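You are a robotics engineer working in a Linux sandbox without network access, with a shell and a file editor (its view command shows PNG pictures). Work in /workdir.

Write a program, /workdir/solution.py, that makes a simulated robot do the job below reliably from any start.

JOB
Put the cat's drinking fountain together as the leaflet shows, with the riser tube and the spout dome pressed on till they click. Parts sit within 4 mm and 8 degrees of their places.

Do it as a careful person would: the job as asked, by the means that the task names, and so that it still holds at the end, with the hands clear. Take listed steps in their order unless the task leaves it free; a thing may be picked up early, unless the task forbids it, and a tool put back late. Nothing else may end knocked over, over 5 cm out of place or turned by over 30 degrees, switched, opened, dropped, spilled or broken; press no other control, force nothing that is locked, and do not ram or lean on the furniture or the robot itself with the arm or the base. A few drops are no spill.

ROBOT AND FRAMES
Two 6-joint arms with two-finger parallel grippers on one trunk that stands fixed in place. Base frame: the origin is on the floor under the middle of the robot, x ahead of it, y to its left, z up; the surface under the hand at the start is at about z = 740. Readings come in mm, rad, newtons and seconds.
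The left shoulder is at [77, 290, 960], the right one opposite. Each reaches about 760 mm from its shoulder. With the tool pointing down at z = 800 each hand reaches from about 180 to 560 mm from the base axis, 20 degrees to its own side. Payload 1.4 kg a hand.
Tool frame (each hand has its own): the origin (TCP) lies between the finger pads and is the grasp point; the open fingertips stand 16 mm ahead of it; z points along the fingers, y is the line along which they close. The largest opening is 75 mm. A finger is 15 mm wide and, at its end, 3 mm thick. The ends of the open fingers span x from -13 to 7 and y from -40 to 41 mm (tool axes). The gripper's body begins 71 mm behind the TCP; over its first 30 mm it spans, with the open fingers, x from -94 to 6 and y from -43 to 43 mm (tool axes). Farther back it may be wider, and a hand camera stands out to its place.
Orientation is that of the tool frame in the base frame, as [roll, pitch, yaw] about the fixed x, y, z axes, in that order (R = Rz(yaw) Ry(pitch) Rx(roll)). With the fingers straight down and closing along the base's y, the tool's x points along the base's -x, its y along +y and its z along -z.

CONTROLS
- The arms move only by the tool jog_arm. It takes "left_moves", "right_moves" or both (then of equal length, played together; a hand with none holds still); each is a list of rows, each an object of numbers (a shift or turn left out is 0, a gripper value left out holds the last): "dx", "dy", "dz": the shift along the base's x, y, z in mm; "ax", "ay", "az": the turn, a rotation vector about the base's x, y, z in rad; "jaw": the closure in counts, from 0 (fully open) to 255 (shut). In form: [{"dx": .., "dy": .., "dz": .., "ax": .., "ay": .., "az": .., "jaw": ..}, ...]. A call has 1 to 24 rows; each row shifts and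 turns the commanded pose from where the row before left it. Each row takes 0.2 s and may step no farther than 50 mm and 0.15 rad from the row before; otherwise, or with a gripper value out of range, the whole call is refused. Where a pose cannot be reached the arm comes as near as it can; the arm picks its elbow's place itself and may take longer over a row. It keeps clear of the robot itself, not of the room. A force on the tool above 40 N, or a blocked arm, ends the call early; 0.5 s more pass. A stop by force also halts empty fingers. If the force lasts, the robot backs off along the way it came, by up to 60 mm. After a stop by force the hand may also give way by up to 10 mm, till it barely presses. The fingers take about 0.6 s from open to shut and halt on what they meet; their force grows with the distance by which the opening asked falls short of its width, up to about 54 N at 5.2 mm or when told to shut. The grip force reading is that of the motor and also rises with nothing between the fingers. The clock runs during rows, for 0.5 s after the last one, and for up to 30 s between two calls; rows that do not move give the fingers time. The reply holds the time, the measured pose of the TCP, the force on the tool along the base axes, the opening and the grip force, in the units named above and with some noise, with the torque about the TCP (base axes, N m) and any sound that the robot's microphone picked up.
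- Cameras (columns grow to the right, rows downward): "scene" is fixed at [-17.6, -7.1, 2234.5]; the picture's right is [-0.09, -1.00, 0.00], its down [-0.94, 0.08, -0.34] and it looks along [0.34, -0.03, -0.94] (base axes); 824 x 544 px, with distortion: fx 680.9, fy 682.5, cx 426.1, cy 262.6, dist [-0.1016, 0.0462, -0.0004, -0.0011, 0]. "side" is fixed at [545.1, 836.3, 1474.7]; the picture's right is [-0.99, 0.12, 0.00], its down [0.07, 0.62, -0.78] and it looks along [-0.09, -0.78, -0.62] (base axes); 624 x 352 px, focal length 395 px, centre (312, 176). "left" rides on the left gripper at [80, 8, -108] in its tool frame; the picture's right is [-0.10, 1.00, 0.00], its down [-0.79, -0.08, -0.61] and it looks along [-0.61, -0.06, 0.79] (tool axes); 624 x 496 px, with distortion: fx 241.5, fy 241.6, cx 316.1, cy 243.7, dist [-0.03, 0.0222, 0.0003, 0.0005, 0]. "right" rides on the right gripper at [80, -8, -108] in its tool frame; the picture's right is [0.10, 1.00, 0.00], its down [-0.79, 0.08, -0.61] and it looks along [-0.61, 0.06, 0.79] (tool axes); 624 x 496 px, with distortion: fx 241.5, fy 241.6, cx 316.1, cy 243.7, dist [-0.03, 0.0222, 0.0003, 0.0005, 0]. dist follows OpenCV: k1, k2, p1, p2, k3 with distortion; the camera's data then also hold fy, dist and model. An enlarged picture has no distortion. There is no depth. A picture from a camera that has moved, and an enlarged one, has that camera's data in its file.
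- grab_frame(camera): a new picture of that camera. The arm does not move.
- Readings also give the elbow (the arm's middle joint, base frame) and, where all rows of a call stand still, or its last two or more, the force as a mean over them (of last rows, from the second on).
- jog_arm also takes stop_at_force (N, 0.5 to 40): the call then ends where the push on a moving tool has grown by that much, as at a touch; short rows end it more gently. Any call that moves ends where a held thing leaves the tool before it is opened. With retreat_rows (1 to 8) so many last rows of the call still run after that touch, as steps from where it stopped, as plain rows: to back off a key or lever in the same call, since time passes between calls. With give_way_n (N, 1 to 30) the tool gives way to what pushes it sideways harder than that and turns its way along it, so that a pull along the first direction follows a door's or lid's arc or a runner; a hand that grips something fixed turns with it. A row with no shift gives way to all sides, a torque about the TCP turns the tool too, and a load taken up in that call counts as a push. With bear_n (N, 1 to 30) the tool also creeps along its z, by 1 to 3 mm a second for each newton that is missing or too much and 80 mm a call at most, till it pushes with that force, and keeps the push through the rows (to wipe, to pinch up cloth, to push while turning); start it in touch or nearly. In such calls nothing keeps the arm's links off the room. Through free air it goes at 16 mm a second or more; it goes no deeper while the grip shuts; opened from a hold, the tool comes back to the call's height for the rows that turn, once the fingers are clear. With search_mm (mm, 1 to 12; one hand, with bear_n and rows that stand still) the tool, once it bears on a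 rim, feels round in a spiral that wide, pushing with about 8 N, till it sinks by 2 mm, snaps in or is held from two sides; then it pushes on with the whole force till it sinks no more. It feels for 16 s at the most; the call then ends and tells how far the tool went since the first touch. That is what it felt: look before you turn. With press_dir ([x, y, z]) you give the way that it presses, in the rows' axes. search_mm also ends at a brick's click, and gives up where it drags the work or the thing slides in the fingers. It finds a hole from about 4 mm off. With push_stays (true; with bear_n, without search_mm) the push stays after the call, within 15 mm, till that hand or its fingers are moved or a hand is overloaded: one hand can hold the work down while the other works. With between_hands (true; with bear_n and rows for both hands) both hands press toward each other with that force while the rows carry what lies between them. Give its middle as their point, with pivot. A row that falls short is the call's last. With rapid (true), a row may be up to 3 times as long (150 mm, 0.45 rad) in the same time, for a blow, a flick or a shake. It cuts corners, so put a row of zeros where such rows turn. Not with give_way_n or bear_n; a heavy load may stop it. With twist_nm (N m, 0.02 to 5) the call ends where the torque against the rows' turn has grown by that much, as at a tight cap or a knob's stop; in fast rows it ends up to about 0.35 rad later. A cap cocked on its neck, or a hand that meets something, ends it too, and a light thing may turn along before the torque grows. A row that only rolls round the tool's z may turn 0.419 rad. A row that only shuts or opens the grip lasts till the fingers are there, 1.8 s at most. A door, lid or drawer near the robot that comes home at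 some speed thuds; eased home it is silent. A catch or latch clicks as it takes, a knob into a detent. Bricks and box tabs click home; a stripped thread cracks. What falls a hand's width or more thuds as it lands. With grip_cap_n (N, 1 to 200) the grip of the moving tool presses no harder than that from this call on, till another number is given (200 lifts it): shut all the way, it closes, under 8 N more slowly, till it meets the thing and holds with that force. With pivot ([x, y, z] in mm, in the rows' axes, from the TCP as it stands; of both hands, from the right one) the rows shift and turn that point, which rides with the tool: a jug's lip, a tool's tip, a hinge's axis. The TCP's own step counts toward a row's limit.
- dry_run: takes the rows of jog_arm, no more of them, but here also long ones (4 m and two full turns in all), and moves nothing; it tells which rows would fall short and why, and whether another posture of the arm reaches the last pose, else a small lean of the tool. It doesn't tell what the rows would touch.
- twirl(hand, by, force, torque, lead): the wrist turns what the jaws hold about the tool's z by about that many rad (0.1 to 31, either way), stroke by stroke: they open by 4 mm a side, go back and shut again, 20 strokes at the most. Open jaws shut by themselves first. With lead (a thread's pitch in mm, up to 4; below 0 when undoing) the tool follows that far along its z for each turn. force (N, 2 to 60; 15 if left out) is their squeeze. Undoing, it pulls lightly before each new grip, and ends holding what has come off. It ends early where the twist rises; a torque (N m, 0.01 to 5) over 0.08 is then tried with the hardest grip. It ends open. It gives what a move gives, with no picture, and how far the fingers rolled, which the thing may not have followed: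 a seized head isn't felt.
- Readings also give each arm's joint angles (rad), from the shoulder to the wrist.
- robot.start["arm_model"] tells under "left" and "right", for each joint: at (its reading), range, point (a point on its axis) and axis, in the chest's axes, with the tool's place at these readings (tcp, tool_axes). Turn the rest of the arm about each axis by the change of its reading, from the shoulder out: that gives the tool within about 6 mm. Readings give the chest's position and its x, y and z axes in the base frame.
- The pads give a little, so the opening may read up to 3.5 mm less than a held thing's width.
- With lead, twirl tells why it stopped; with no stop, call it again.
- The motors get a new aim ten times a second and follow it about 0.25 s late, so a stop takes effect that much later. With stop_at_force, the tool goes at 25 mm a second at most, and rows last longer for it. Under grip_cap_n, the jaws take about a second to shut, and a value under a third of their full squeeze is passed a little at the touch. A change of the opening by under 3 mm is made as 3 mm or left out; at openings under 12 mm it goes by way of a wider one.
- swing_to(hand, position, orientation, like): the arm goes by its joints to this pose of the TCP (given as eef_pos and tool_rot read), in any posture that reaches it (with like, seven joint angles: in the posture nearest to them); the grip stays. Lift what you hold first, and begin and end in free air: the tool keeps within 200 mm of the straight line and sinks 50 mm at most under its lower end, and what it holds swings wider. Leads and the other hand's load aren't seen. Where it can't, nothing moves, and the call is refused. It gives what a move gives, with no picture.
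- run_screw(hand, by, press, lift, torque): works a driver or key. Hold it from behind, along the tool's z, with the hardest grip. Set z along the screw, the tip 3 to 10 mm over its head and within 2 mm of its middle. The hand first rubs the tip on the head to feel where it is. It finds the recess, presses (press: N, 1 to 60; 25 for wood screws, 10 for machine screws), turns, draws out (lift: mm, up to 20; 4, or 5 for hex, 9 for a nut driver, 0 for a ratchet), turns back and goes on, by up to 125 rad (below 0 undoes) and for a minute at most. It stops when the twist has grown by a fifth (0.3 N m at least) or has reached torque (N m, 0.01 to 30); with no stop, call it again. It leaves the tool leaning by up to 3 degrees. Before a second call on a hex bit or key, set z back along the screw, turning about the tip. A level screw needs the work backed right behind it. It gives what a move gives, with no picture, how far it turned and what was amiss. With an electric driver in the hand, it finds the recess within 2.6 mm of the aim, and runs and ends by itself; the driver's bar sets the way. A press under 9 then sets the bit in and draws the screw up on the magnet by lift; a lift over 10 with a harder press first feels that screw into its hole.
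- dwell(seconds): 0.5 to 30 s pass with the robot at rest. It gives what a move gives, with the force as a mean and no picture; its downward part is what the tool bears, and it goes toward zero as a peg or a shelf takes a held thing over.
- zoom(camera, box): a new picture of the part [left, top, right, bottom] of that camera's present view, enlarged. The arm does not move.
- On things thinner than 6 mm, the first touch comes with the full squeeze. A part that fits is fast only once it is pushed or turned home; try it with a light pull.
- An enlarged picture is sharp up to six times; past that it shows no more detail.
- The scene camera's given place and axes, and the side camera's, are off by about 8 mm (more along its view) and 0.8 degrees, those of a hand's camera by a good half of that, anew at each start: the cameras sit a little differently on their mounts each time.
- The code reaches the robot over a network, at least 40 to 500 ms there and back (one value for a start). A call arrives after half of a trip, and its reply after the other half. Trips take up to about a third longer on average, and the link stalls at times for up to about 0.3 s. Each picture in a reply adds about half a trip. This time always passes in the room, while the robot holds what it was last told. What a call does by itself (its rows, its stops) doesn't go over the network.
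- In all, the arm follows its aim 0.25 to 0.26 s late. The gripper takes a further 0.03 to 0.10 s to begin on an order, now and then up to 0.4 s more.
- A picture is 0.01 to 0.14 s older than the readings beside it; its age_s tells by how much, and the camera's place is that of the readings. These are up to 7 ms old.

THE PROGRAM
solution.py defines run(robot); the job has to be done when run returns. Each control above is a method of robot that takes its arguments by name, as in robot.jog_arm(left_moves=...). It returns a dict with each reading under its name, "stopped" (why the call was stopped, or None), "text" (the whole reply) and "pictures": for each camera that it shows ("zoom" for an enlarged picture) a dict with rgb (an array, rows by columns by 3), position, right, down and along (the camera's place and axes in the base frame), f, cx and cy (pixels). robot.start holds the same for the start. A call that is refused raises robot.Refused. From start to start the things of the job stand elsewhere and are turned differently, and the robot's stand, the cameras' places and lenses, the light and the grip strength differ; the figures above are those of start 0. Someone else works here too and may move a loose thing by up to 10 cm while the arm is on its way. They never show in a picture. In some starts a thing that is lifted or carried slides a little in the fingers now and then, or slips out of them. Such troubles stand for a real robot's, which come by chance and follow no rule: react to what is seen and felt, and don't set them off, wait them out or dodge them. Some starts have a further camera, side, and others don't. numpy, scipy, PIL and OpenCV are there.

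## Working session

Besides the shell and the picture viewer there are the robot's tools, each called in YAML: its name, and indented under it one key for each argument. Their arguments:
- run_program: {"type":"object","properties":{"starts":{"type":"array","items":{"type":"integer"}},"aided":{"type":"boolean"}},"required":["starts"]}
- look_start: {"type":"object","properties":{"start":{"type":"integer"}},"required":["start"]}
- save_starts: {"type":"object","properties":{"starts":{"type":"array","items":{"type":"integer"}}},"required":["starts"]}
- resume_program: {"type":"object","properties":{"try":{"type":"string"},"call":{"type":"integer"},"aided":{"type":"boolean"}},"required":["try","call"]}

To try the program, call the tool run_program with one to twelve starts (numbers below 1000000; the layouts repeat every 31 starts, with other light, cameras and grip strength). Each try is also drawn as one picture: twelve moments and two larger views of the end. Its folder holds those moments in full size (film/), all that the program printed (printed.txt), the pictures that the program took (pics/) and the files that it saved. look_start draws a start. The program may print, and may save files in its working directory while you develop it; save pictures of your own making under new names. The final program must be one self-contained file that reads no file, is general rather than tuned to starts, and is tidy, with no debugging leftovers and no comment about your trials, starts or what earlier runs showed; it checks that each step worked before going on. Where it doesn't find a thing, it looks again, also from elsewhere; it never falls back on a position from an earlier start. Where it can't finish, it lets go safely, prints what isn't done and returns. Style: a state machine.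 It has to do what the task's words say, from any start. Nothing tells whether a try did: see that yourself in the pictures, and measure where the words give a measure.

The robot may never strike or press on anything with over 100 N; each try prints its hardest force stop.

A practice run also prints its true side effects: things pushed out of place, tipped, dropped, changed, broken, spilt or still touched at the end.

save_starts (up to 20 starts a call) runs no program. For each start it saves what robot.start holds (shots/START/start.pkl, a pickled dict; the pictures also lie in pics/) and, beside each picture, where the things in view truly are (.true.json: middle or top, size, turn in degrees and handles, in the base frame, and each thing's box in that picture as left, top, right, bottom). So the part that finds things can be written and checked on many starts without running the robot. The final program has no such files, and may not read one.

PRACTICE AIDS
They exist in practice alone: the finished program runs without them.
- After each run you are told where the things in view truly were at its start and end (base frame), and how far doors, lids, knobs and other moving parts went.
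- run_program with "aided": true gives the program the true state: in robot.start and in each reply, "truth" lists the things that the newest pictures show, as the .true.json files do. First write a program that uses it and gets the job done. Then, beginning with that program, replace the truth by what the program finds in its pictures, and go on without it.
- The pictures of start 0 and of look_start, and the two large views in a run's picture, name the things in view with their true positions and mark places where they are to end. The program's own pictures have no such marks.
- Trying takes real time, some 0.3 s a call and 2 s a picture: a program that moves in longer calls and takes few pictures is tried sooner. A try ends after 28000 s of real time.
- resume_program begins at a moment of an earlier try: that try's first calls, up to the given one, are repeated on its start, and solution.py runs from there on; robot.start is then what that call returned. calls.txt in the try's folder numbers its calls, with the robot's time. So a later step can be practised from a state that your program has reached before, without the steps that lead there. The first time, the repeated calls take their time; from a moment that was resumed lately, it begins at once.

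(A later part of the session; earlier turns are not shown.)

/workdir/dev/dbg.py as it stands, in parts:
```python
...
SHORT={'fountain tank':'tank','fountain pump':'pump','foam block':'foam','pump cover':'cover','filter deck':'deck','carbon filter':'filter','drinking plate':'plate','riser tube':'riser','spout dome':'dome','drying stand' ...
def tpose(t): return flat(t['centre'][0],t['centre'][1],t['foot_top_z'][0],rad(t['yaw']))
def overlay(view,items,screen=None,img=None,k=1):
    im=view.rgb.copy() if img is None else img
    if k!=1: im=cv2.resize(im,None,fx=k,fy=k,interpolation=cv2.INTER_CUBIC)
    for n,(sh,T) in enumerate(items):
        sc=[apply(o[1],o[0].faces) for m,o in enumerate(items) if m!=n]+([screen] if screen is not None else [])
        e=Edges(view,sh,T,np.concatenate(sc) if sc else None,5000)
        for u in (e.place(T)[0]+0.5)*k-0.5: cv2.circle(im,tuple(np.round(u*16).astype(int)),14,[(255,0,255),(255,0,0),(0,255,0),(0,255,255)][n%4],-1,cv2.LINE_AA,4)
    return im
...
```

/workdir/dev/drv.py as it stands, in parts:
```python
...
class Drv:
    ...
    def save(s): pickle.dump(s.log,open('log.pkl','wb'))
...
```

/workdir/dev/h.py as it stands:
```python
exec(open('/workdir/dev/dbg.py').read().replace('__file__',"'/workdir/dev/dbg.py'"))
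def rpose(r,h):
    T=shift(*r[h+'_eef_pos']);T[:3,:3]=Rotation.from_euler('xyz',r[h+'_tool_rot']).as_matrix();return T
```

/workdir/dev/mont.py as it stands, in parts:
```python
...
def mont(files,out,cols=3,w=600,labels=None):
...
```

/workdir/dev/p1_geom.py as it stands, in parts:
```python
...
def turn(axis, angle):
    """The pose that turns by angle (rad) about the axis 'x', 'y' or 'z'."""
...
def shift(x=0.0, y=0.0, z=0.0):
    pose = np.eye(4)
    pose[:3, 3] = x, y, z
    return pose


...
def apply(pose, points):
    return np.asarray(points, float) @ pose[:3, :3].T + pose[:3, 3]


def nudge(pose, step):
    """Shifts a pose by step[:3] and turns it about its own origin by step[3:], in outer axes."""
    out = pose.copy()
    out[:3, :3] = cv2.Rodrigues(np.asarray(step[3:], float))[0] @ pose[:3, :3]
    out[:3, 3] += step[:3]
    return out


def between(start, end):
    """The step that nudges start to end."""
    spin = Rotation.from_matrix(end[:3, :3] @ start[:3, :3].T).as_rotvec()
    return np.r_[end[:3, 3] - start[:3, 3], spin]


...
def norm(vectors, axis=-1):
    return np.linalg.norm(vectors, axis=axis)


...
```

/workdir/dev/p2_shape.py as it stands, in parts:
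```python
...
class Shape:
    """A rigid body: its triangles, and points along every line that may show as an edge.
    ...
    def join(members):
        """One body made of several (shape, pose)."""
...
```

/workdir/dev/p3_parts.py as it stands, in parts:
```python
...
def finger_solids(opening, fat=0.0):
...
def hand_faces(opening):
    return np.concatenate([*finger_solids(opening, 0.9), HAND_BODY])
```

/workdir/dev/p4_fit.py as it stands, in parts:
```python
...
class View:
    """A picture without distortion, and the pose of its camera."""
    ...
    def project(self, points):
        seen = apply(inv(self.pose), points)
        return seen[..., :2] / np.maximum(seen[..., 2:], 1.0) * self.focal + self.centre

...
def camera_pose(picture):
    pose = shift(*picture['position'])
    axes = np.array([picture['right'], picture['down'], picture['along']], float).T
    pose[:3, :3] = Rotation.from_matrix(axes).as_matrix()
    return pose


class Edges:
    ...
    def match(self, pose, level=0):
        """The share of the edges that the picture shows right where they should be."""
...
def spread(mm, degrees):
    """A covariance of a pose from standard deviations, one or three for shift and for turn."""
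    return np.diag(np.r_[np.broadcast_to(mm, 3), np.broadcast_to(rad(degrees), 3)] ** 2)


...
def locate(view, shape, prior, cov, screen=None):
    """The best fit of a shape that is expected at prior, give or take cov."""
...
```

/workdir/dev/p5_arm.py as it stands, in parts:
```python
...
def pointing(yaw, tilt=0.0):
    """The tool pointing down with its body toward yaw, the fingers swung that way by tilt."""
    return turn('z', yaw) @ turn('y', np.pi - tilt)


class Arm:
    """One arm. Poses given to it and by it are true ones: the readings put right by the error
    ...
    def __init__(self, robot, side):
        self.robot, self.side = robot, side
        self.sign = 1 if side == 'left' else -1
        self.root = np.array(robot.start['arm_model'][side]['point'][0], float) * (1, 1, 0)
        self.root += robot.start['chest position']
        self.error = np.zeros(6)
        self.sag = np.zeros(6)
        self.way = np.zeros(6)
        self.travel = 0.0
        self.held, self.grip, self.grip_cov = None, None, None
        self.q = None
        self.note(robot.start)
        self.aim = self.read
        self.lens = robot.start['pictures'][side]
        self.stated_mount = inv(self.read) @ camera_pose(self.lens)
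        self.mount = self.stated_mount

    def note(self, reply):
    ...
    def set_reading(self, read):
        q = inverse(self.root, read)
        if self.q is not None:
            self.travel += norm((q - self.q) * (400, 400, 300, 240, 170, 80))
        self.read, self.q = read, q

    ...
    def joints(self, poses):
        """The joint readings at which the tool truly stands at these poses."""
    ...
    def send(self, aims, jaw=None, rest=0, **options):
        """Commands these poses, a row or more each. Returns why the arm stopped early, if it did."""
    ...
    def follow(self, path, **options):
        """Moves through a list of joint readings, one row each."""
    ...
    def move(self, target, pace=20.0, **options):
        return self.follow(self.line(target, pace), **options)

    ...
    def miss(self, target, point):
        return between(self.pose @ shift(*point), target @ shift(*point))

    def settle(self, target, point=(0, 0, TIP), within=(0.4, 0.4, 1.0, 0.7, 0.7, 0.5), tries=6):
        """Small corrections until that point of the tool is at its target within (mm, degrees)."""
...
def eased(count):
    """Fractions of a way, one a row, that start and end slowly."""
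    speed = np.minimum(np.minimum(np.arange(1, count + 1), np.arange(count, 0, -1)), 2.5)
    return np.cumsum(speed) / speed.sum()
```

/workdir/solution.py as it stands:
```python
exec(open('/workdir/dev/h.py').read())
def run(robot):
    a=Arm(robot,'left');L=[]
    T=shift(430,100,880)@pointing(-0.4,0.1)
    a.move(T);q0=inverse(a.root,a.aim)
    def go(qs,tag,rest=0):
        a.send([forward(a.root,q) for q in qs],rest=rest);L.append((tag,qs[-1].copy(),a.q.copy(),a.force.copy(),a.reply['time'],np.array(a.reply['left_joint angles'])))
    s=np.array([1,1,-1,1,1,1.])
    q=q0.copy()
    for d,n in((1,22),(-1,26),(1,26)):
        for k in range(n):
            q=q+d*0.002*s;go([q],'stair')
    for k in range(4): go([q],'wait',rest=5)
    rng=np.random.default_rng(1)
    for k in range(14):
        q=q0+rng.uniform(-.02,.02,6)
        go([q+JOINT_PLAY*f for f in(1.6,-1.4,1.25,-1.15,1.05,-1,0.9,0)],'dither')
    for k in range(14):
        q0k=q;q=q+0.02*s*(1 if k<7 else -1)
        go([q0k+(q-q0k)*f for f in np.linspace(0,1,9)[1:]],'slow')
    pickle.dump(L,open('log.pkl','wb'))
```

View /tmp/a.png

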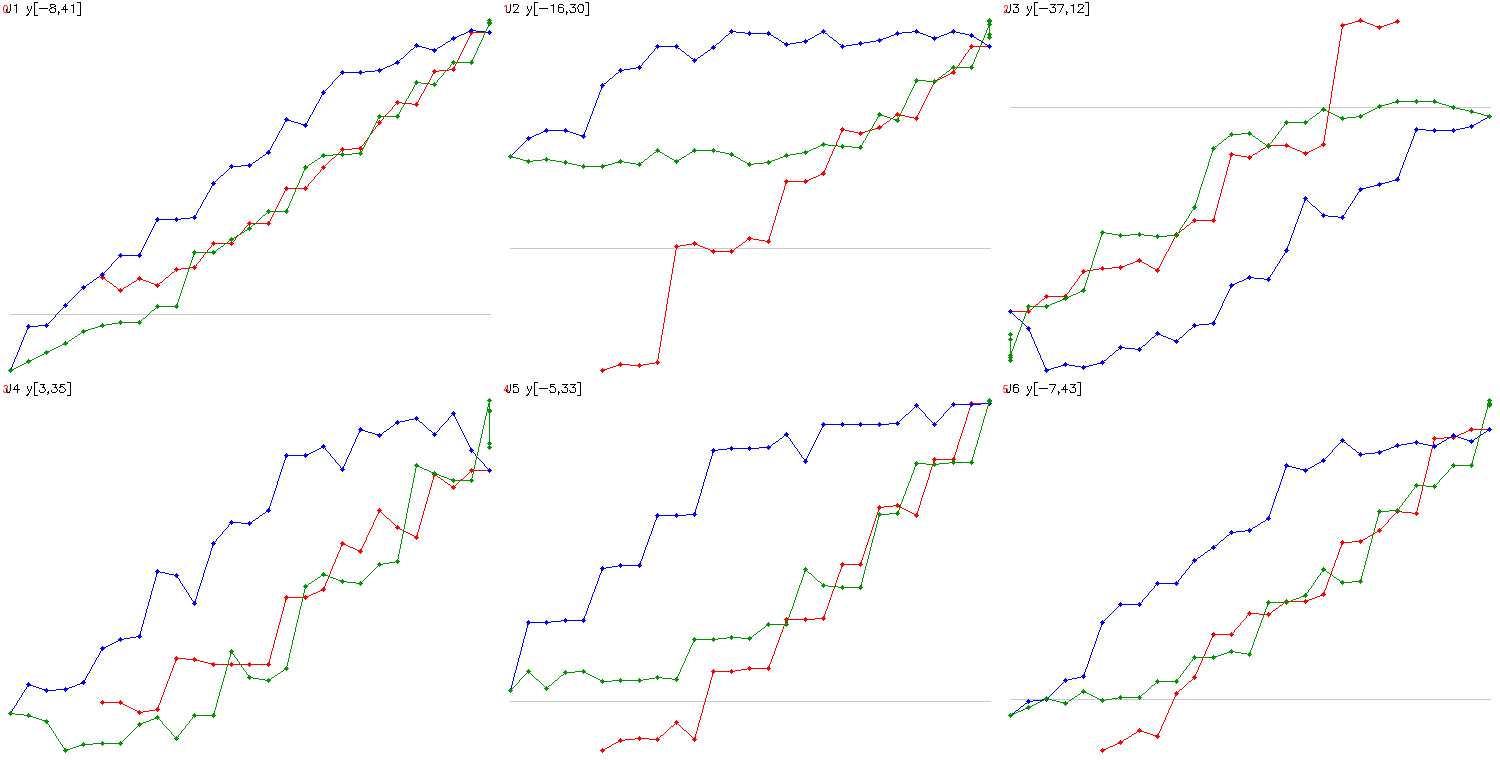

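```bash
cd /workdir; cat > /tmp/a.py <<'E'
exec(open('/workdir/dev/h.py').read())
L=pickle.load(open('runs/007_start6/log.pkl','rb'))
for i,l in enumerate(L): print(i,l['cam'],l['tag'],l['box'],l['pic']['rgb'].shape,round(l['pic']['f']),[k for k in l['pic']] if i==0 else '')
S=[l for l in L if l['cam'] in('side','scene') or l['tag']!='fing']
mont([l['pic']['rgb'] for l in S][:12],'/tmp/a.png',4,480)
E
python /tmp/a.py; cat runs/007_start6/solution.py
```

```text
0 left fing None (496, 624, 3) 242 ['position', 'right', 'down', 'along', 'f', 'cx', 'cy', 'fy', 'dist', 'model', 'age_s', 'rgb']
1 left fing [190, 160, 440, 360] (497, 624, 3) 594 
2 left fing None (496, 624, 3) 242 
3 left fing [190, 160, 440, 360] (497, 624, 3) 594 
4 left fing None (496, 624, 3) 242 
5 left fing [190, 160, 440, 360] (497, 624, 3) 594 
6 left fing None (496, 624, 3) 242 
7 left fing [190, 160, 440, 360] (497, 624, 3) 594 
8 left fing None (496, 624, 3) 242 
9 left fing [190, 160, 440, 360] (497, 624, 3) 594 
10 right fing None (496, 624, 3) 242 
11 right fing [190, 160, 440, 360] (497, 624, 3) 594 
12 right fing None (496, 624, 3) 242 
13 right fing [190, 160, 440, 360] (497, 624, 3) 594 
14 right fing None (496, 624, 3) 242 
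15 right fing [190, 160, 440, 360] (497, 624, 3) 594 
16 right fing None (496, 624, 3) 242 
17 right fing [190, 160, 440, 360] (497, 624, 3) 594 
18 right fing None (496, 624, 3) 242 
19 right fing [190, 160, 440, 360] (497, 624, 3) 594 
20 scene  None (544, 824, 3) 603 
21 scene  None (544, 824, 3) 603 
22 scene hand [503.56 241.06 664.54 402.54] (543, 824, 3) 1996 
23 side  None (352, 624, 3) 325 
24 side hand [208.18  76.88 321.76 200.26] (352, 624, 3) 923 
25 scene  None (544, 824, 3) 603 
26 scene hand [498.36 241.11 668.88 401.86] (543, 824, 3) 2008 
27 side  None (352, 624, 3) 325 
28 side hand [206.15  78.51 323.76 200.48] (352, 624, 3) 938 
import sys; sys.path.insert(0,'/workdir/dev')
from drv import *
def run(robot):
    d=Drv(robot)
    park={'left':[250,520,960],'right':[250,-520,960]}
    for h in park: d.mv(h,park[h],down(45 if h=='left' else -45))
    for h in park:
        for jaw in(0,85,170,255,0):
            d.mv(h,park[h],jaw=jaw,extra=5);print(h,jaw,d.r[h+'_opening'],d.r[h+'_finger_force'])
            d.shot(h,None,'fing');d.shot(h,[190,160,440,360],'fing')
    h='left'
    pic=d.shot('scene')
    for R in (down(0,90),down(0,90)@rz(np.pi/2)):
        p=np.array([560,250,1000.]);d.mv(h,[400,300,1000],down(0,45));d.mv(h,p,R)
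        P=np.array([[a,b,c] for a in(-100,100) for b in(-90,90) for c in(-180,25)])@R.T+p
        for cam in('scene','side'):
            pic=d.shot(cam);d.shot(cam,boxof(pic,P,0),'hand')
    d.save()
```

View /tmp/a.png

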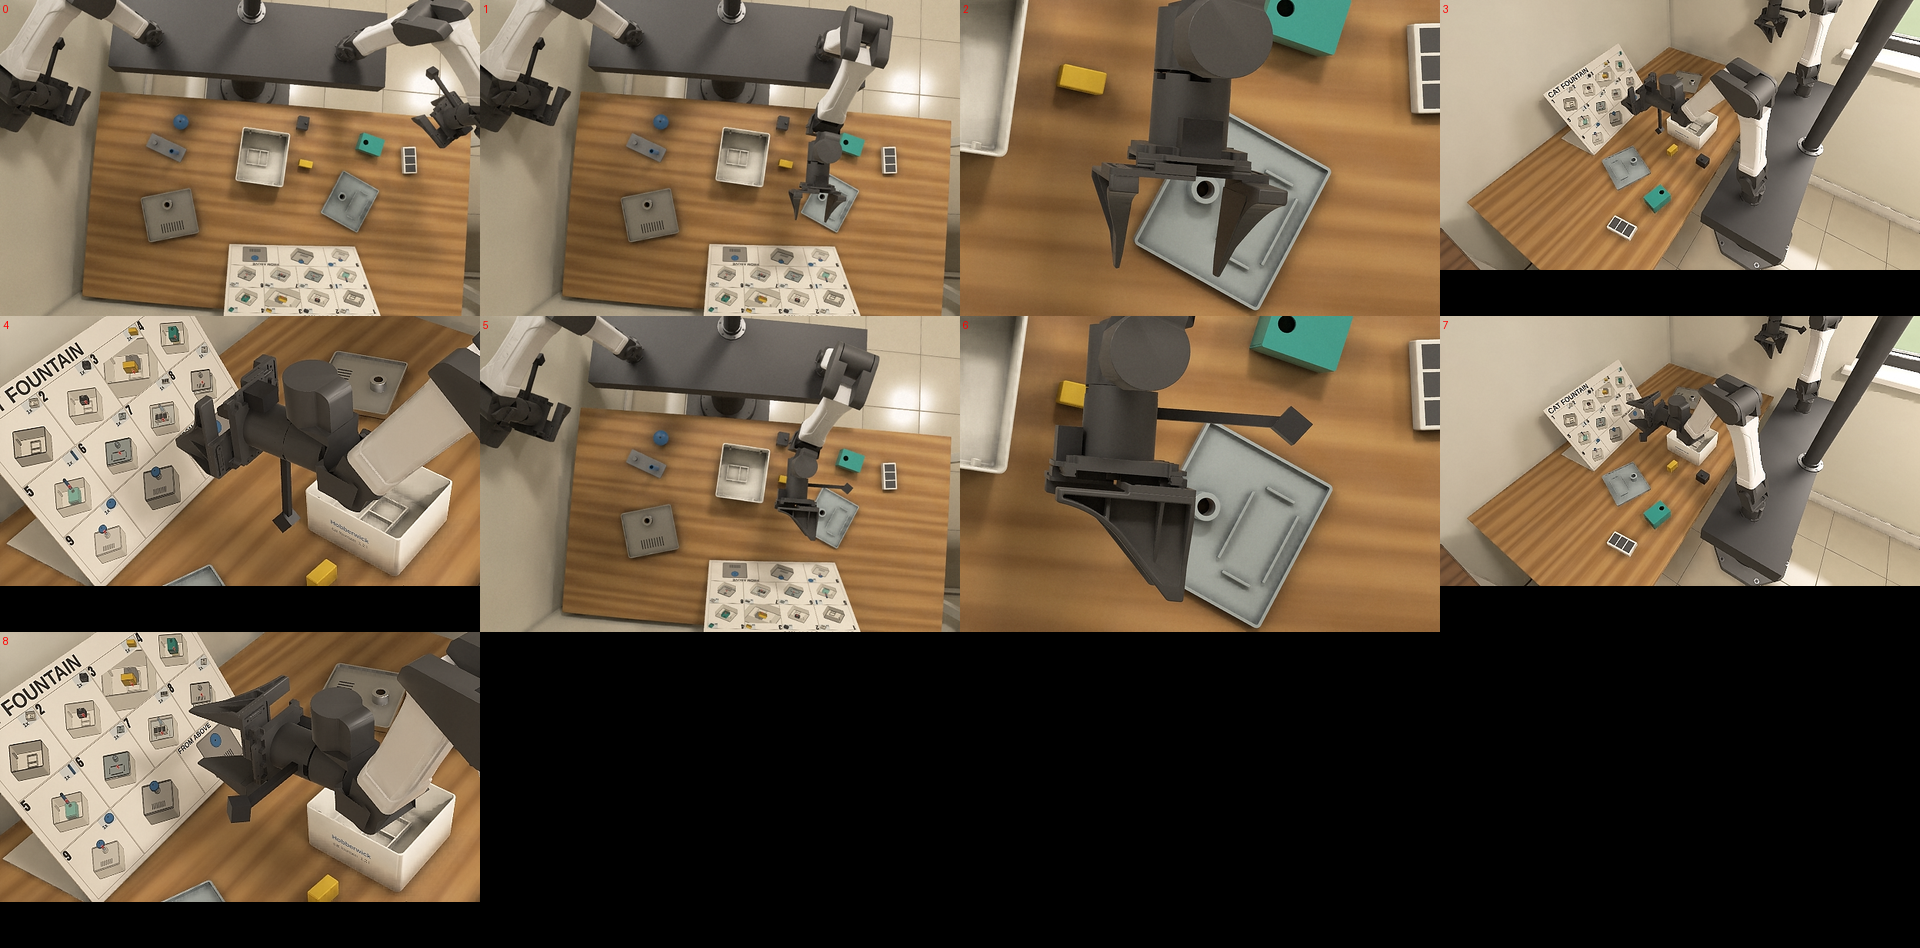

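```bash
cd /workdir; cat > /tmp/a.py <<'E'
exec(open('/workdir/dev/h.py').read())
L=pickle.load(open('runs/007_start6/log.pkl','rb'))
for i in(0,1,2,3,21,22):
    p=L[i]['pic'];print(L[i]['box'],{k:v for k,v in p.items() if k!='rgb'},p['rgb'].shape)
L=pickle.load(open('runs/005_start18/log.pkl','rb'))
for i,l in enumerate(L):
    p=l['pic'];print(i,l['cam'],l['tag'],None if l['box'] is None else np.round(l['box']),p['rgb'].shape,round(p['f']),p['cx'],p['cy'],p['along'])
E
python /tmp/a.py | cut -c1-330; cat runs/011_start18/calls.txt | head -5
```

```text
None {'position': array([ 187.2,  465. , 1071.1]), 'right': array([-0.64,  0.77,  0.01]), 'down': array([0.62, 0.5 , 0.61]), 'along': array([ 0.47,  0.39, -0.79]), 'f': 241.5, 'cx': 316.1, 'cy': 243.7, 'fy': 241.6, 'dist': array([-0.03,  0.02,  0.  ,  0.  ,  0.  ]), 'model': 'radial', 'age_s': 0.038} (496, 624, 3)
[190, 160, 440, 360] {'position': array([ 187.2,  465. , 1071.1]), 'right': array([-0.64,  0.77,  0.01]), 'down': array([0.62, 0.5 , 0.61]), 'along': array([ 0.47,  0.39, -0.79]), 'f': 594.2, 'cx': 314.9, 'cy': 207.7, 'age_s': 0.024} (497, 624, 3)
None {'position': array([ 187.3,  464.9, 1071.1]), 'right': array([-0.63,  0.77,  0.01]), 'down': array([0.62, 0.5 , 0.61]), 'along': array([ 0.47,  0.39, -0.79]), 'f': 241.5, 'cx': 316.1, 'cy': 243.7, 'fy': 241.6, 'dist': array([-0.03,  0.02,  0.  ,  0.  ,  0.  ]), 'model': 'radial', 'age_s': 0.026} (496, 624, 3)
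[190, 160, 440, 360] {'position': array([ 187.3,  464.9, 1071.1]), 'right': array([-0.63,  0.77,  0.01]), 'down': array([0.62, 0.5 , 0.61]), 'along': array([ 0.47,  0.39, -0.79]), 'f': 594.2, 'cx': 314.9, 'cy': 207.7, 'age_s': 0.023} (497, 624, 3)
None {'position': array([ 466.6,   18.9, 1925.5]), 'right': array([-0.08,  1.  ,  0.  ]), 'down': array([ 0.99,  0.08, -0.05]), 'along': array([-0.05, -0.  , -1.  ]), 'f': 602.9, 'cx': 426.1, 'cy': 262.6, 'fy': 604.4, 'dist': array([-0.1 ,  0.05, -0.  , -0.  ,  0.  ]), 'model': 'radial', 'age_s': 0.039} (544, 824, 3)
[503.56 241.06 664.54 402.54] {'position': array([ 466.6,   18.9, 1925.5]), 'right': array([-0.08,  1.  ,  0.  ]), 'down': array([ 0.99,  0.08, -0.05]), 'along': array([-0.05, -0.  , -1.  ]), 'f': 1996.3, 'cx': -118.2, 'cy': 72.3, 'age_s': 0.045} (543, 824, 3)
0 scene  None (544, 824, 3) 681 426.1 262.6 [-0.23  0.13 -0.96]
1 scene fountain tank [408. 190. 535. 325.] (543, 824, 3) 2713 234.2 293.6 [-0.23  0.13 -0.96]
2 scene fountain pump [426. 167. 476. 219.] (543, 824, 3) 7092 156.8 1006.5 [-0.23  0.13 -0.96]
3 scene foam block [511. 193. 552. 244.] (543, 824, 3) 7092 -684.9 736.9 [-0.23  0.13 -0.96]
4 scene pump cover [526. 218. 597. 293.] (543, 824, 3) 4972 -582.6 326.9 [-0.23  0.13 -0.96]
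5 scene filter deck [553. 140. 657. 236.] (543, 824, 3) 3754 -586.0 689.9 [-0.23  0.13 -0.96]
6 scene carbon filter [472. 127. 544. 197.] (543, 824, 3) 5231 -217.4 1054.2 [-0.23  0.13 -0.96]
7 scene drinking plate [249. 293. 384. 430.] (543, 824, 3) 2684 848.0 -119.7 [-0.23  0.13 -0.96]
8 scene spout dome [371. 263. 433. 327.] (543, 824, 3) 5782 621.0 -3.9 [-0.23  0.13 -0.96]
9 scene drying stand [248. 237. 338. 295.] (543, 824, 3) 6097 1614.2 240.8 [-0.23  0.13 -0.96]
10 side  None (352, 624, 3) 484 312.0 176.0 [ 0.3  -0.06 -0.95]
11 side fountain tank [263. 127. 365. 242.] (352, 624, 3) 1493 307.4 151.3 [ 0.3  -0.06 -0.95]
12 side fountain pump [282. 230. 334. 281.] (352, 624, 3) 3273 342.5 -358.8 [ 0.3  -0.06 -0.95]
13 side foam block [220. 183. 266. 235.] (352, 624, 3) 3338 795.1 -48.3 [ 0.3  -0.06 -0.95]
14 side pump cover [195. 132. 266. 203.] (352, 624, 3) 2397 716.1 223.1 [ 0.3  -0.06 -0.95]
15 side filter deck [102. 162. 223. 274.] (352, 624, 3) 1533 786.1 44.4 [ 0.3  -0.06 -0.95]
16 side carbon filter [210. 236. 274. 311.] (352, 624, 3) 2300 649.7 -285.4 [ 0.3  -0.06 -0.95]
17 side drinking plate [404.  87. 528. 205.] (352, 624, 3) 1442 -145.9 265.5 [ 0.3  -0.06 -0.95]
18 side spout dome [352. 147. 410. 206.] (352, 624, 3) 2885 -96.7 179.0 [ 0.3  -0.06 -0.95]
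19 side drying stand [428. 201. 518. 264.] (352, 624, 3) 2702 -582.0 -139.7 [ 0.3  -0.06 -0.95]
20 left filter deck None (496, 624, 3) 242 316.1 243.7 [ 0.15 -0.71 -0.68]
21 left filter deck [173.   0. 459. 281.] (497, 624, 3) 425 312.4 432.2 [ 0.15 -0.71 -0.68]
22 left filter deck None (496, 624, 3) 242 316.1 243.7 [ 0.71 -0.25 -0.66]
23 left filter deck [191.   5. 472. 262.] (497, 624, 3) 465 284.1 463.0 [ 0.71 -0.25 -0.66]
24 left filter deck None (496, 624, 3) 242 316.1 243.7 [ 0.57  0.48 -0.67]
25 left filter deck [168.   0. 427. 268.] (497, 624, 3) 444 347.8 451.5 [ 0.57  0.48 -0.67]
26 left filter deck None (496, 624, 3) 242 316.1 243.7 [-0.13  0.72 -0.68]
27 left filter deck [176.   0. 467. 278.] (497, 624, 3) 428 303.4 435.3 [-0.13  0.72 -0.68]
28 left pump cover None (496, 624, 3) 242 316.1 243.7 [-0.15 -0.59 -0.8 ]
29 left pump cover [228.  79. 398. 255.] (497, 624, 3) 674 321.0 467.7 [-0.15 -0.59 -0.8 ]
30 left pump cover None (496, 624, 3) 242 316.1 243.7 [ 0.41 -0.43 -0.8 ]
31 left pump cover [246.  83. 395. 255.] (497, 624, 3) 694 300.8 466.8 [ 0.41 -0.43 -0.8 ]
32 left pump cover None (496, 624, 3) 242 316.1 243.7 [ 0.56  0.16 -0.81]
33 left pump cover [220.  93. 391. 253.] (497, 624, 3) 737 346.4 468.0 [ 0.56  0.16 -0.81]
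34 left pump cover None (496, 624, 3) 242 316.1 243.7 [ 0.16  0.59 -0.79]
35 left pump cover [227.  65. 401. 246.] (497, 624, 3) 659 318.0 493.0 [ 0.16  0.59 -0.79]
36 left foam block None (496, 624, 3) 242 316.1 243.7 [-0.19 -0.58 -0.79]
37 left foam block [258. 113. 367. 212.] (497, 624, 3) 1186 330.0 652.3 [-0.19 -0.58 -0.79]
38 left foam block None (496, 624, 3) 242 316.1 243.7 [ 0.4  -0.47 -0.79]
39 left foam block [265.  97. 356. 216.] (497, 624, 3) 1005 335.9 615.9 [ 0.4  -0.47 -0.79]
40 left foam block None (496, 624, 3) 242 316.1 243.7 [ 0.61  0.11 -0.78]
41 left foam block [262.  96. 369. 213.] (497, 624, 3) 1013 316.9 629.6 [ 0.61  0.11 -0.78]
42 left foam block None (496, 624, 3) 242 316.1 243.7 [ 0.21  0.58 -0.79]
43 left foam block [265. 108. 375. 207.] (497, 624, 3) 1186 295.3 676.9 [ 0.21  0.58 -0.79]
44 left carbon filter None (496, 624, 3) 242 316.1 243.7 [-0.22 -0.57 -0.79]
45 left carbon filter [233.  74. 400. 236.] (497, 624, 3) 737 311.0 523.1 [-0.22 -0.57 -0.79]
46 left carbon filter None (496, 624, 3) 242 316.1 243.7 [ 0.38 -0.48 -0.79]
47 left carbon filter [229.  82. 397. 227.] (497, 624, 3) 817 324.6 553.0 [ 0.38 -0.48 -0.79]
48 left carbon filter None (496, 624, 3) 242 316.1 243.7 [ 0.61  0.08 -0.79]
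49 left carbon filter [248.  64. 369. 234.] (497, 624, 3) 702 337.4 527.6 [ 0.61  0.08 -0.79]
50 left carbon filter None (496, 624, 3) 242 316.1 243.7 [ 0.23  0.57 -0.79]
51 left carbon filter [231.  66. 400. 232.] (497, 624, 3) 719 315.5 534.4 [ 0.23  0.57 -0.79]
52 left fountain pump None (496, 624, 3) 242 316.1 243.7 [-0.48 -0.39 -0.79]
53 left fountain pump [258.  98. 375. 233.] (497, 624, 3) 880 310.7 535.5 [-0.48 -0.39 -0.79]
54 left fountain pump None (496, 624, 3) 242 316.1 243.7 [ 0.08 -0.61 -0.79]
55 left fountain pump [256.  97. 377. 233.] (497, 624, 3) 866 310.5 534.8 [ 0.08 -0.61 -0.79]
56 left fountain pump None (496, 624, 3) 242 316.1 243.7 [ 0.57 -0.24 -0.79]
57 left fountain pump [258. 105. 369. 221.] (497, 624, 3) 1023 325.5 597.2 [ 0.57 -0.24 -0.79]
58 left fountain pump None (496, 624, 3) 242 316.1 243.7 [ 0.49  0.37 -0.79]
59 left fountain pump [253.  93. 371. 229.] (497, 624, 3) 879 329.1 553.7 [ 0.49  0.37 -0.79]
60 left fountain tank None (496, 624, 3) 242 316.1 243.7 [-0.47 -0.57 -0.68]
61 left fountain tank [161.   0. 462. 284.] (497, 624, 3) 419 322.0 426.0 [-0.47 -0.57 -0.68]
62 left fountain tank None (496, 624, 3) 242 316.1 243.7 [ 0.23 -0.69 -0.69]
63 left fountain tank [183.   0. 485. 288.] (497, 624, 3) 415 281.9 421.7 [ 0.23 -0.69 -0.69]
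64 left fountain tank None (496, 624, 3) 242 316.1 243.7 [ 0.71 -0.13 -0.69]
65 left fountain tank [154.   8. 446. 279.] (497, 624, 3) 437 342.6 432.2 [ 0.71 -0.13 -0.69]
66 left fountain tank None (496, 624, 3) 242 316.1 243.7 [ 0.48  0.56 -0.68]
67 left fountain tank [155.   0. 464. 279.] (497, 624, 3) 428 325.8 435.3 [ 0.48  0.56 -0.68]
68 right drinking plate None (496, 624, 3) 242 316.1 243.7 [-0.01 -0.73 -0.68]
69 right drinking plate [151.   0. 445. 281.] (497, 624, 3) 423 346.2 430.6 [-0.01 -0.73 -0.68]
70 right drinking plate None (496, 624, 3) 242 316.1 243.7 [ 0.63 -0.4  -0.66]
71 right drinking plate [183.   0. 485. 277.] (497, 624, 3) 431 280.7 438.4 [ 0.63 -0.4  -0.66]
72 right drinking plate None (496, 624, 3) 242 316.1 243.7 [ 0.66  0.34 -0.67]
73 right drinking plate [167.  34. 478. 261.] (497, 624, 3) 478 300.4 441.7 [ 0.66  0.34 -0.67]
74 right drinking plate None (496, 624, 3) 242 316.1 243.7 [ 0.03  0.73 -0.68]
75 right drinking plate [157.   0. 449. 281.] (497, 624, 3) 425 335.5 432.1 [ 0.03  0.73 -0.68]
76 right riser tube None (496, 624, 3) 242 316.1 243.7 [ 0.19 -0.58 -0.79]
77 right riser tube [268. 109. 351. 223.] (497, 624, 3) 1051 341.0 590.9 [ 0.19 -0.58 -0.79]
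78 right riser tube None (496, 624, 3) 242 316.1 243.7 [ 0.59 -0.13 -0.8 ]
79 right riser tube [283. 116. 360. 225.] (497, 624, 3) 1091 289.9 581.2 [ 0.59 -0.13 -0.8 ]
80 right riser tube None (496, 624, 3) 242 316.1 243.7 [ 0.41  0.45 -0.79]
81 right riser tube [281. 114. 360. 226.] (497, 624, 3) 1062 292.6 578.9 [ 0.41  0.45 -0.79]
82 right riser tube None (496, 624, 3) 242 316.1 243.7 [-0.18  0.59 -0.79]
83 right riser tube [281. 113. 364. 228.] (497, 624, 3) 1025 288.9 563.1 [-0.18  0.59 -0.79]
84 right spout dome None (496, 624, 3) 242 316.1 243.7 [ 0.34 -0.51 -0.79]
85 right spout dome [253.  86. 382. 224.] (497, 624, 3) 853 309.0 566.2 [ 0.34 -0.51 -0.79]
86 right spout dome None (496, 624, 3) 242 316.1 243.7 [ 0.62  0.03 -0.79]
87 right spout dome [256.  87. 380. 221.] (497, 624, 3) 884 307.0 579.6 [ 0.62  0.03 -0.79]
88 right spout dome None (496, 624, 3) 242 316.1 243.7 [ 0.29  0.55 -0.79]
89 right spout dome [252.  88. 390. 233.] (497, 624, 3) 813 297.3 532.4 [ 0.29  0.55 -0.79]
90 right spout dome None (496, 624, 3) 242 316.1 243.7 [-0.32  0.52 -0.79]
91 right spout dome [256.  96. 383. 231.] (497, 624, 3) 880 301.4 543.0 [-0.32  0.52 -0.79]
92 right fountain tank None (496, 624, 3) 242 316.1 243.7 [ 0.7   0.25 -0.67]
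93 right fountain tank [190.   0. 484. 278.] (497, 624, 3) 430 276.3 436.9 [ 0.7   0.25 -0.67]
94 right fountain tank None (496, 624, 3) 242 316.1 243.7 [ 0.14  0.71 -0.69]
95 right fountain tank [155.  28. 468. 277.] (497, 624, 3) 476 321.4 431.0 [ 0.14  0.71 -0.69]
1 3.0 s jog_arm
2 3.9 s jog_arm
3 4.7 s jog_arm
4 5.6 s jog_arm
5 6.4 s jog_arm
```

```bash
cd /workdir; cat > dev/p6_world.py <<'E'
# ---------------------------------------------------------------- what is known of the room

SIDES = ('left', 'right')
FRAMES = (*SIDES, 'left camera', 'right camera', 'scene camera', 'fingers', *SHAPES)
FIT_FLOOR = spread(0.12, 0.12)


def skew(v):
    return np.array([[0, -v[2], v[1]], [v[2], 0, -v[0]], [-v[1], v[0], 0]])


class World:
    """A Kalman filter over all poses. A frame's pose is kept in its parent's axes: a loose part's
    in the room's (parent None), a held part's in the tool's, a fitted part's in the tank's."""

    def __init__(self, robot):
        self.robot = robot
        self.arms = {side: Arm(robot, side) for side in SIDES}
        self.slot = {name: slice(6 * k, 6 * k + 6) for k, name in enumerate(FRAMES)}
        self.cov = np.zeros((6 * len(FRAMES),) * 2)
        self.parent, self.local = dict.fromkeys(SIDES), {}
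        for side, arm in self.arms.items():
            self.loosen(side, spread(5, 3))
            self.put(side + ' camera', side, arm.mount, spread(4.5, 0.5))
        self.put('scene camera', None, camera_pose(robot.start['pictures']['scene']), spread(10, 0.8))

    def things(self):
        return [name for name in SHAPES if name in self.local]

    def children(self, parent):
        return [name for name in self.things() if self.parent[name] == parent]

    def pose(self, name):
        if name is None:
            return np.eye(4)
        if name in self.arms:
            return self.arms[name].pose
        return self.pose(self.parent[name]) @ self.local[name]

    def put(self, name, parent, local, cov):
        self.parent[name], self.local[name] = parent, local
        self.cov[self.slot[name]] = self.cov[:, self.slot[name]] = 0
        self.loosen(name, cov)

    def hand_over(self, name, parent, cov):
        self.put(name, parent, inv(self.pose(parent)) @ self.pose(name), cov)

    def loosen(self, name, cov):
        self.cov[self.slot[name], self.slot[name]] += cov

    def forget(self, name):
        self.local.pop(name, None)

    def slopes(self, name, point):
        """How a frame moves at this point of the room with each number of the state."""
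        slopes = np.zeros((6, len(self.cov)))
        while name is not None:
            axes = turn('z', self.arms[name].q[0]) if name in self.arms else self.pose(self.parent[name])
            axes, lever = axes[:3, :3], point - self.pose(name)[:3, 3]
            slopes[:, self.slot[name]] = np.block([[axes, -skew(lever) @ axes], [0 * axes, axes]])
            name = self.parent[name]
        return slopes

    def relative(self, name, other):
        """The slopes and the covariance of a frame's pose as seen from another."""
        point = self.pose(name)[:3, 3]
        slopes = self.slopes(name, point) - self.slopes(other, point)
        return slopes, slopes @ self.cov @ slopes.T + spread(0.02, 0.01)

    def learn(self, name, camera, fit):
        """Takes in a fit that was made with this filter's pose and covariance as its prior."""
        slopes, cov = self.relative(name, camera)
        pull = (fit.info + np.linalg.inv(cov)) @ between(self.pose(name), fit.pose)
        damp = np.linalg.inv(np.eye(6) + fit.info @ FIT_FLOOR)
        info, pull = damp @ fit.info, damp @ pull
        gain = self.cov @ slopes.T @ np.linalg.inv(np.eye(6) + info @ cov)
        step = gain @ pull
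        self.cov -= gain @ info @ slopes @ self.cov
        self.cov = (self.cov + self.cov.T) / 2
        for side, arm in self.arms.items():
            arm.error += step[self.slot[side]]
        for frame in self.local:
            self.local[frame] = nudge(self.local[frame], step[self.slot[frame]])

    def age(self, side):
        """An arm's error changes as it travels."""
        arm = self.arms[side]
        if arm.travel > 0.5:
            self.loosen(side, spread(min(0.15 + 0.015 * arm.travel, 4), min(0.05 + 0.004 * arm.travel, 1.5)))
        arm.travel = 0.0

    # ------------------------------------------------------------ pictures

    def pixels(self, source, points):
        """Where points of the room show in the plain picture of 'left', 'right' or 'scene'."""
        lens = self.robot.start['pictures'][source]
        seen = apply(inv(self.pose(source + ' camera')), points)
        rays = np.clip(seen[:, :2] / np.maximum(seen[:, 2:], 1), -1.5, 1.5)
        square = (rays ** 2).sum(1, keepdims=True)
        bend = lens.get('dist', (0, 0))
        return rays * (1 + bend[0] * square + bend[1] * square ** 2) * lens['f'] + (lens['cx'], lens['cy'])

    def view(self, source, points, margin):
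        """An enlarged picture of these points and margin mm around them."""
        lens = self.robot.start['pictures'][source]
        size = np.array(lens['rgb'].shape[1::-1])
        pixels = self.pixels(source, points)
        border = margin * lens['f'] / norm(points - self.pose(source + ' camera')[:3, 3]).min()
        low, high = np.clip(pixels.min(0) - border, 0, size), np.clip(pixels.max(0) + border, 0, size)
        half = size / 2 * max(((high - low) / size).max(), 1 / 6)
        middle = np.clip((low + high) / 2, half, size - half)
        box = np.r_[middle - half, middle + half].round().astype(int).tolist()
        picture = self.robot.zoom(camera=source, box=box)['pictures']['zoom']
        if source in self.arms:
            arm = self.arms[source]
            arm.set_reading(camera_pose(picture) @ inv(arm.mount))
            self.age(source)
        return View(picture, self.pose(source + ' camera'))

    def corners(self, names):
        return np.concatenate([apply(self.pose(name), SHAPES[name].corners) for name in names])

    def screen(self, name, source, view):
        """The triangles that may hide a thing."""
        pixels = view.project(self.corners([name]))
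        low, high = pixels.min(0) - 40, pixels.max(0) + 40
        faces = [np.zeros((0, 3, 3))]
        for other in self.things():
            pixels = view.project(self.corners([other]))
            if other != name and (pixels.max(0) > low).all() and (pixels.min(0) < high).all():
                faces.append(apply(self.pose(other), SHAPES[other].faces))
        if source in self.arms:
            faces.append(apply(self.pose(source), hand_faces(self.arms[source].opening)))
        return np.concatenate(faces)

    def measure(self, name, source, view, least=0.4):
        """Fits a thing in a view, and learns from the fit if it is a good one."""
        camera = source + ' camera'
        view.pose = self.pose(camera)
        cov = self.relative(name, camera)[1]
        fit = locate(view, SHAPES[name], self.pose(name), cov, self.screen(name, source, view))
        if fit.match >= least:
            self.learn(name, camera, fit)
        return fit

    def look(self, source, *names, least=0.4):
        """One picture of the named things. Says for each whether it was found."""
        if source in self.arms:
            self.age(source)
        doubt = max(np.trace(self.relative(name, source + ' camera')[1][:3, :3]) for name in names)
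        view = self.view(source, self.corners(names), 5 + 2 * np.sqrt(doubt))
        return [self.measure(name, source, view, least).match >= least for name in names]

    def calibrate(self, side):
        """Finds how the hand's camera sits, from where the fingers show. Gives the match."""
        arm, camera = self.arms[side], side + ' camera'
        shape = Shape(finger_solids(arm.opening), (), (-0.6, -0.3, -0.1), 2.0)
        shape.shade[:] = 0
        view = self.view(side, apply(arm.pose, shape.corners[shape.corners[:, 2] > -45]), 12)
        self.put('fingers', side, np.eye(4), spread(0.05, 0.05))
        fit = locate(view, shape, arm.pose, self.relative('fingers', camera)[1], apply(arm.pose, HAND_BODY))
        if fit.match > 0.35:
            self.learn('fingers', camera, fit)
        return fit.match


E
python - <<'E'
import re
s=open('/workdir/dev/p5_arm.py').read()
s=s.replace("""        self.held, self.grip, self.grip_cov = None, None, None
""","").replace("""        self.lens = robot.start['pictures'][side]
        self.stated_mount = inv(self.read) @ camera_pose(self.lens)
        self.mount = self.stated_mount
""","""        self.mount = inv(self.read) @ camera_pose(robot.start['pictures'][side])
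""")
open('/workdir/dev/p5_arm.py','w').write(s)
E
cat > dev/p7_plan.py <<'E'
# ---------------------------------------------------------------- room for the hand

MARGINS = np.array([0, 1, 2, 3, 5, 8, 12, 20])


class Relief:
    """A height map of things (shape, pose) that stand on a floor, grown by several margins."""

    def __init__(self, members, floor=TABLE, low=(0, -800), size=(1100, 1600)):
        self.floor, self.low = floor, np.array(low)
        heights = np.zeros(size, np.uint8)
        faces = np.concatenate([np.zeros((0, 3, 3))] + [apply(pose, shape.faces) for shape, pose in members])
        faces = faces[np.cross(faces[:, 1] - faces[:, 0], faces[:, 2] - faces[:, 0])[:, 2] > 0.01]
        tops = np.clip(faces[..., 2].max(1) - floor, 0, 255).round()
        for k in np.argsort(tops):
            corners = ((faces[k, :, 1::-1] - self.low[::-1]) * 16).round().astype(np.int32)
            cv2.fillConvexPoly(heights, corners, tops[k], shift=4)
        layers = [heights]
        for grow in np.diff(MARGINS):
            layers.append(cv2.dilate(layers[-1], cv2.getStructuringElement(cv2.MORPH_ELLIPSE, (2 * grow + 1,) * 2)))
        self.layers = np.stack(layers, -1)

    def cells(self, points):
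        index = np.clip((points[..., :2] - self.low + 0.5).astype(int), 0, np.array(self.layers.shape[:2]) - 1)
        return self.layers[index[..., 0], index[..., 1]]

    def needed_lift(self, points, margin):
        """How far sets of points (..., n, 3) must rise to be clear by that margin."""
        heights = self.cells(points)[..., np.searchsorted(MARGINS, margin)]
        return (heights + self.floor + margin - points[..., 2]).max(-1)

    def clearance(self, points):
        """The widest of the margins that sets of points (..., n, 3) keep; -1 if they touch."""
        room = points[..., 2:] - self.floor
        clear = (self.cells(points) + MARGINS * 0.7 <= room).all(-2)
        return np.r_[-1, MARGINS][clear.sum(-1)]


def hand_points(opening):
    """Points on those sides of the hand that may meet something, in the tool's frame."""
    points = []
    for z in (16, 12, 8, 3, -2, -8, -14, -20, -27, -34, -41, -48, -55, -62):
        x0, x1, y0, y1 = (np.interp(z, FINGER[:, 0], FINGER[:, k]) for k in range(1, 5))
        for x in np.linspace(x0, x1, 3 if z > -10 else 5):
            points += [(x, side * (opening / 2 + y), z) for side in (1, -1) for y in (y0, y1)]
    points += [(x, y, -60) for x in np.linspace(-98, 8, 12) for y in np.linspace(-46, 46, 9)]
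    points += [(x, y, z) for x in (-98, 8) for y in (-46, 0, 46) for z in (-80, -100)]
    points += [(x, y, -114) for x in range(0, 80, 10) for y in (-12, 12)]
    for middle, radius in (((89, 0, -120), 22), ((-44, 0, -166), 50), ((-44, 0, -215), 45)):
        points += list(middle + radius * np.vstack([np.eye(3), -np.eye(3)]))
    return np.array(points, float)


def carried(poses, points):
    """Sets of points (..., n, 3) put into the room by poses (..., 4, 4)."""
    return points @ np.swapaxes(poses[..., :3, :3], -1, -2) + poses[..., None, :3, 3]


E
cat > dev/dbg2.py <<'E'
"""Dev harness: logging of looks with overlays."""
import time
LOG=open('log.txt','w') if os.path.exists('../../dev') else sys.stdout
def log(*a):
    print(*a,file=LOG);LOG.flush()
def fmt(v): return np.array2string(np.r_[v[:3],deg(v[3:])],precision=1,floatmode='fixed',separator=' ')
TRUTH={}
class Spy:
    def __init__(s,robot): s._r=robot;s.start=robot.start;s.Refused=robot.Refused;s.n=0;s.take(robot.start);s.t=0
    def take(s,r):
        for t in r.get('truth') or []: TRUTH[SHORT.get(t['name'],t['name'])]=t
        s.t=r.get('time',0) or getattr(s,'t',0)
    def __getattr__(s,k):
        f=getattr(s._r,k)
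        def g(**kw):
            s.n+=1;r=f(**kw);s.take(r)
            if k=='jog_arm':
                tx=r['text'];extra=[l for l in tx.split('\n') if not re.match(r'^(time|left_|right_|chest)',l)]
                o={a:b for a,b in kw.items() if not a.endswith('moves')}
                h='left' if 'left_moves' in kw else 'right'
                if o or r['stopped'] or re.search('ound|click|thud',tx): log('  #%d'%s.n,h,o,'F',r[h+'_wrist_force'],'op',r[h+'_opening'],'|',' '.join(extra)[:400])
            return r
        return g
import re
_measure=World.measure
def measure(self,name,source,view,least=0.4):
    view.pose=self.pose(source+' camera');prior=self.pose(name);sd=np.sqrt(np.diag(self.relative(name,source+' camera')[1]))
    scr=self.screen(name,source,view);t0=time.time();cam=view.pose
    fit=_measure(self,name,source,view,least)
    n=getattr(self.robot,'n',0)
    log('  #%d see %s %s m=%.2f sh=%.2f d=%s sd=%s %.1fs'%(n,source,name,fit.match,fit.share,fmt(between(prior,fit.pose)),fmt(sd),time.time()-t0))
    view.pose=cam
    view.dbg=overlay(view,[(SHAPES[name],fit.pose)],scr,getattr(view,'dbg',None))
    os.makedirs('ov',exist_ok=True);Image.fromarray(view.dbg).save('ov/%03d.jpg'%n,quality=88)
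    pickle.dump((name,source,cam,prior,self.relative(name,source+' camera')[1],sd,scr.astype(np.float32),fit.pose,view.focal,view.centre),open('ov/%03d_%s.pkl'%(n,name),'wb'))
    return fit
World.measure=measure
E
cat > solution.py <<'E'
exec(open('/workdir/dev/h.py').read());exec(open('/workdir/dev/dbg2.py').read())
PAD=shift(2,0,-8)
def goto(w,side,T,z=930,jaw=None):
    a=w.arms[side];P=a.pose
    up=lambda X:shift(0,0,max(0,z-X[2,3]))@X
    a.move(up(P),25)
    q0=a.q;q1=a.joints(up(T));n=int(np.abs(q1-q0).max()/0.09)+2
    a.follow([q0+(q1-q0)*k for k in eased(n)],jaw=jaw)
    a.move(T,20,rest=1)
def rel(w,name): return between(PLACES[name],inv(w.pose('tank'))@w.pose(name))
def trel(name): return between(PLACES[name],inv(tpose(TRUTH['tank']))@tpose(TRUTH[name]))
def run(robot):
    robot=Spy(robot);w=World(robot);rng=np.random.default_rng(0)
    for n,t in TRUTH.items():
        if n in SHAPES: w.put(n,None,tpose(t),spread((5,5,.3),(.1,.1,3)))
    for side,a in w.arms.items():
        a.move(shift(230,a.sign*330,980)@pointing(0))
        for o in(75,30):
            a.send([],jaw=o,rest=4);log(side,'cal',a.opening,w.calibrate(side),fmt(between(a.mount,w.local[side+' camera'])))
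    side='left';a=w.arms[side];name='pump'
    G=shift(0,0,22)@pointing(0)@PAD      # body +x
    def tgt(): return w.pose(name)@G
    goto(w,side,shift(0,0,70)@tgt(),jaw=58)
    w.look(side,name);log('err',fmt(a.error))
    a.move(shift(0,0,35)@tgt(),15);w.look(side,name)
    log(a.move(tgt(),6,stop_at_force=20));w.look(side,name);a.settle(tgt(),within=(1,1,1.5,1,1,1),tries=3);log('miss',fmt(a.miss(tgt(),(0,0,0))))
    a.send([],jaw=0,rest=5);log('open',a.opening,a.reply[side+'_finger_force'])
    w.hand_over(name,side,spread((2,1,2),3));w.look(side,name)
    a.move(shift(0,0,40)@a.pose,10);w.loosen(name,spread(.5,.5));w.look(side,name);log('grip',fmt(between(inv(G),w.local[name])))
    def goal(h,d=(0,0)): return w.pose('tank')@shift(*d,h)@PLACES[name]@inv(w.local[name])
    goto(w,side,goal(100));w.look(side,'tank');w.look(side,name);log('err',fmt(a.error))
    a.move(goal(40),10);w.look(side,'tank');log('rel',fmt(rel(w,name)),'true',fmt(trel(name)))
    for d in((0,0),(2.5,0),(0,2.5),(-2,-2),(0,0)):
        pt=w.local[name][:3,3]
        a.move(goal(20,d),5);a.move(goal(13,d),4);w.look(side,'tank');w.look(side,name);log('rel',fmt(rel(w,name)),'true',fmt(trel(name)))
        a.settle(goal(12,d),pt,(.5,.5,2,.7,.7,.5),4);log('settled',d,fmt(rel(w,name)))
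        a.send([],rest=6,bear_n=3,press_dir=[0,0,-1]);a.aim=a.read;log('bear',fmt(rel(w,name)),a.force)
        if rel(w,name)[2]>3:
            a.send([],rest=4,bear_n=6,press_dir=[0,0,-1],search_mm=5);log('search',fmt(rel(w,name)),a.force)
        w.loosen('tank',spread((1,1,0),(0,0,1)));w.loosen(name,spread(1,1));w.look(side,'tank');w.look(side,name);log('rel',fmt(rel(w,name)),'true',fmt(trel(name)),TRUTH['tank']['centre'])
        log(a.reply['text'])
    a.send([],jaw=44,rest=4);w.hand_over(name,'tank',spread(1,2));a.move(shift(0,0,100)@a.pose,10);w.look(side,'tank',name);log('rel',fmt(rel(w,name)),'true',fmt(trel(name)))
E
python - <<'E'
exec(open('/workdir/dev/h.py').read())
import time
st=pickle.load(open('/workdir/shots/18/start.pkl','rb'))
class R: start=st
w=World(R);print(w.arms['left'].mount)
T={SHORT[t['name']]:tpose(t) for t in json.load(open('/workdir/shots/18/pics/000_scene.true.json'))['things']}
t0=time.time();r=Relief([(SHAPES[n],p) for n,p in T.items()]);print(time.time()-t0,hand_points(50).shape)
r=Relief([(SHAPES['tank'],np.eye(4)),(SHAPES['pump'],PLACES['pump'])],0,(-150,-150),(300,300))
for yaw in(0,90,180,270):
    print(yaw,[r.clearance(carried(PLACES['pump']@shift(0,0,z)@pointing(rad(yaw),rad(t))@shift(2,0,-8),hand_points((36,44)[yaw//90%2]+8))) for z in(22,26) for t in(0,10,20)])
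E
```

```text
[[  -0.1    -0.79   -0.61   79.25]
 [   1.     -0.08   -0.06    8.5 ]
 [  -0.     -0.61    0.79 -108.22]
 [   0.      0.      0.      1.  ]]
0.07680463790893555 (386, 3)
0 [np.int64(1), np.int64(0), np.int64(-1), np.int64(1), np.int64(1), np.int64(-1)]
90 [np.int64(0), np.int64(-1), np.int64(3), np.int64(0), np.int64(2), np.int64(3)]
180 [np.int64(1), np.int64(0), np.int64(-1), np.int64(1), np.int64(1), np.int64(-1)]
270 [np.int64(3), np.int64(3), np.int64(3), np.int64(3), np.int64(3), np.int64(3)]
```

```bash
cd /workdir; sed -i 's/G=shift(0,0,22)@pointing(0)@PAD .*/G=shift(0,0,22)@pointing(rad(-90))@PAD/; s/jaw=58/jaw=66/; s/jaw=44/jaw=52/' solution.py
```

```text
(no output)
```

run_program:
  starts: [18]
  aided: true

```text
start 18: the program ran to its end; ended at 180 s after 93 calls; force stops 0; side effects: none; picture: runs/012_start18/film.png
truly, at the start (base frame, mm): fountain tank middle [418.0, 46.0, 782.0], turned -6.0 degrees; fountain pump middle [263.0, 89.0, 763.0], turned 64.0 degrees; foam block middle [401.0, 217.0, 755.0], turned -34.0 degrees; pump cover middle [507.0, 228.0, 760.0], turned -149.0 degrees; filter deck middle [420.0, 402.0, 752.0], turned -125.0 degrees; carbon filter middle [256.0, 244.0, 749.0], turned -164.0 degrees; drinking plate middle [450.0, -341.0, 754.0], turned -62.0 degrees; riser tube middle [256.0, -257.0, 790.0], turned -114.0 degrees; spout dome middle [414.0, -118.0, 757.0], turned 105.0 degrees; drying stand middle [240.0, -294.0, 753.0], turned -114.0 degrees
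truly, at the end (base frame, mm): fountain tank middle [427.0, 38.0, 782.0], turned -5.0 degrees; fountain pump middle [432.0, 91.0, 776.0], turned -5.0 degrees; foam block middle [401.0, 217.0, 755.0], turned -34.0 degrees; pump cover middle [507.0, 228.0, 760.0], turned -149.0 degrees; filter deck middle [420.0, 402.0, 752.0], turned -125.0 degrees; carbon filter middle [256.0, 244.0, 749.0], turned -164.0 degrees; drinking plate middle [450.0, -341.0, 754.0], turned -62.0 degrees; riser tube middle [256.0, -257.0, 790.0], turned -114.0 degrees; spout dome middle [414.0, -118.0, 757.0], turned 105.0 degrees; drying stand middle [240.0, -294.0, 753.0], turned -114.0 degrees; leaflet middle [714.0, -8.0, 873.0], turned -81.0 degrees
```

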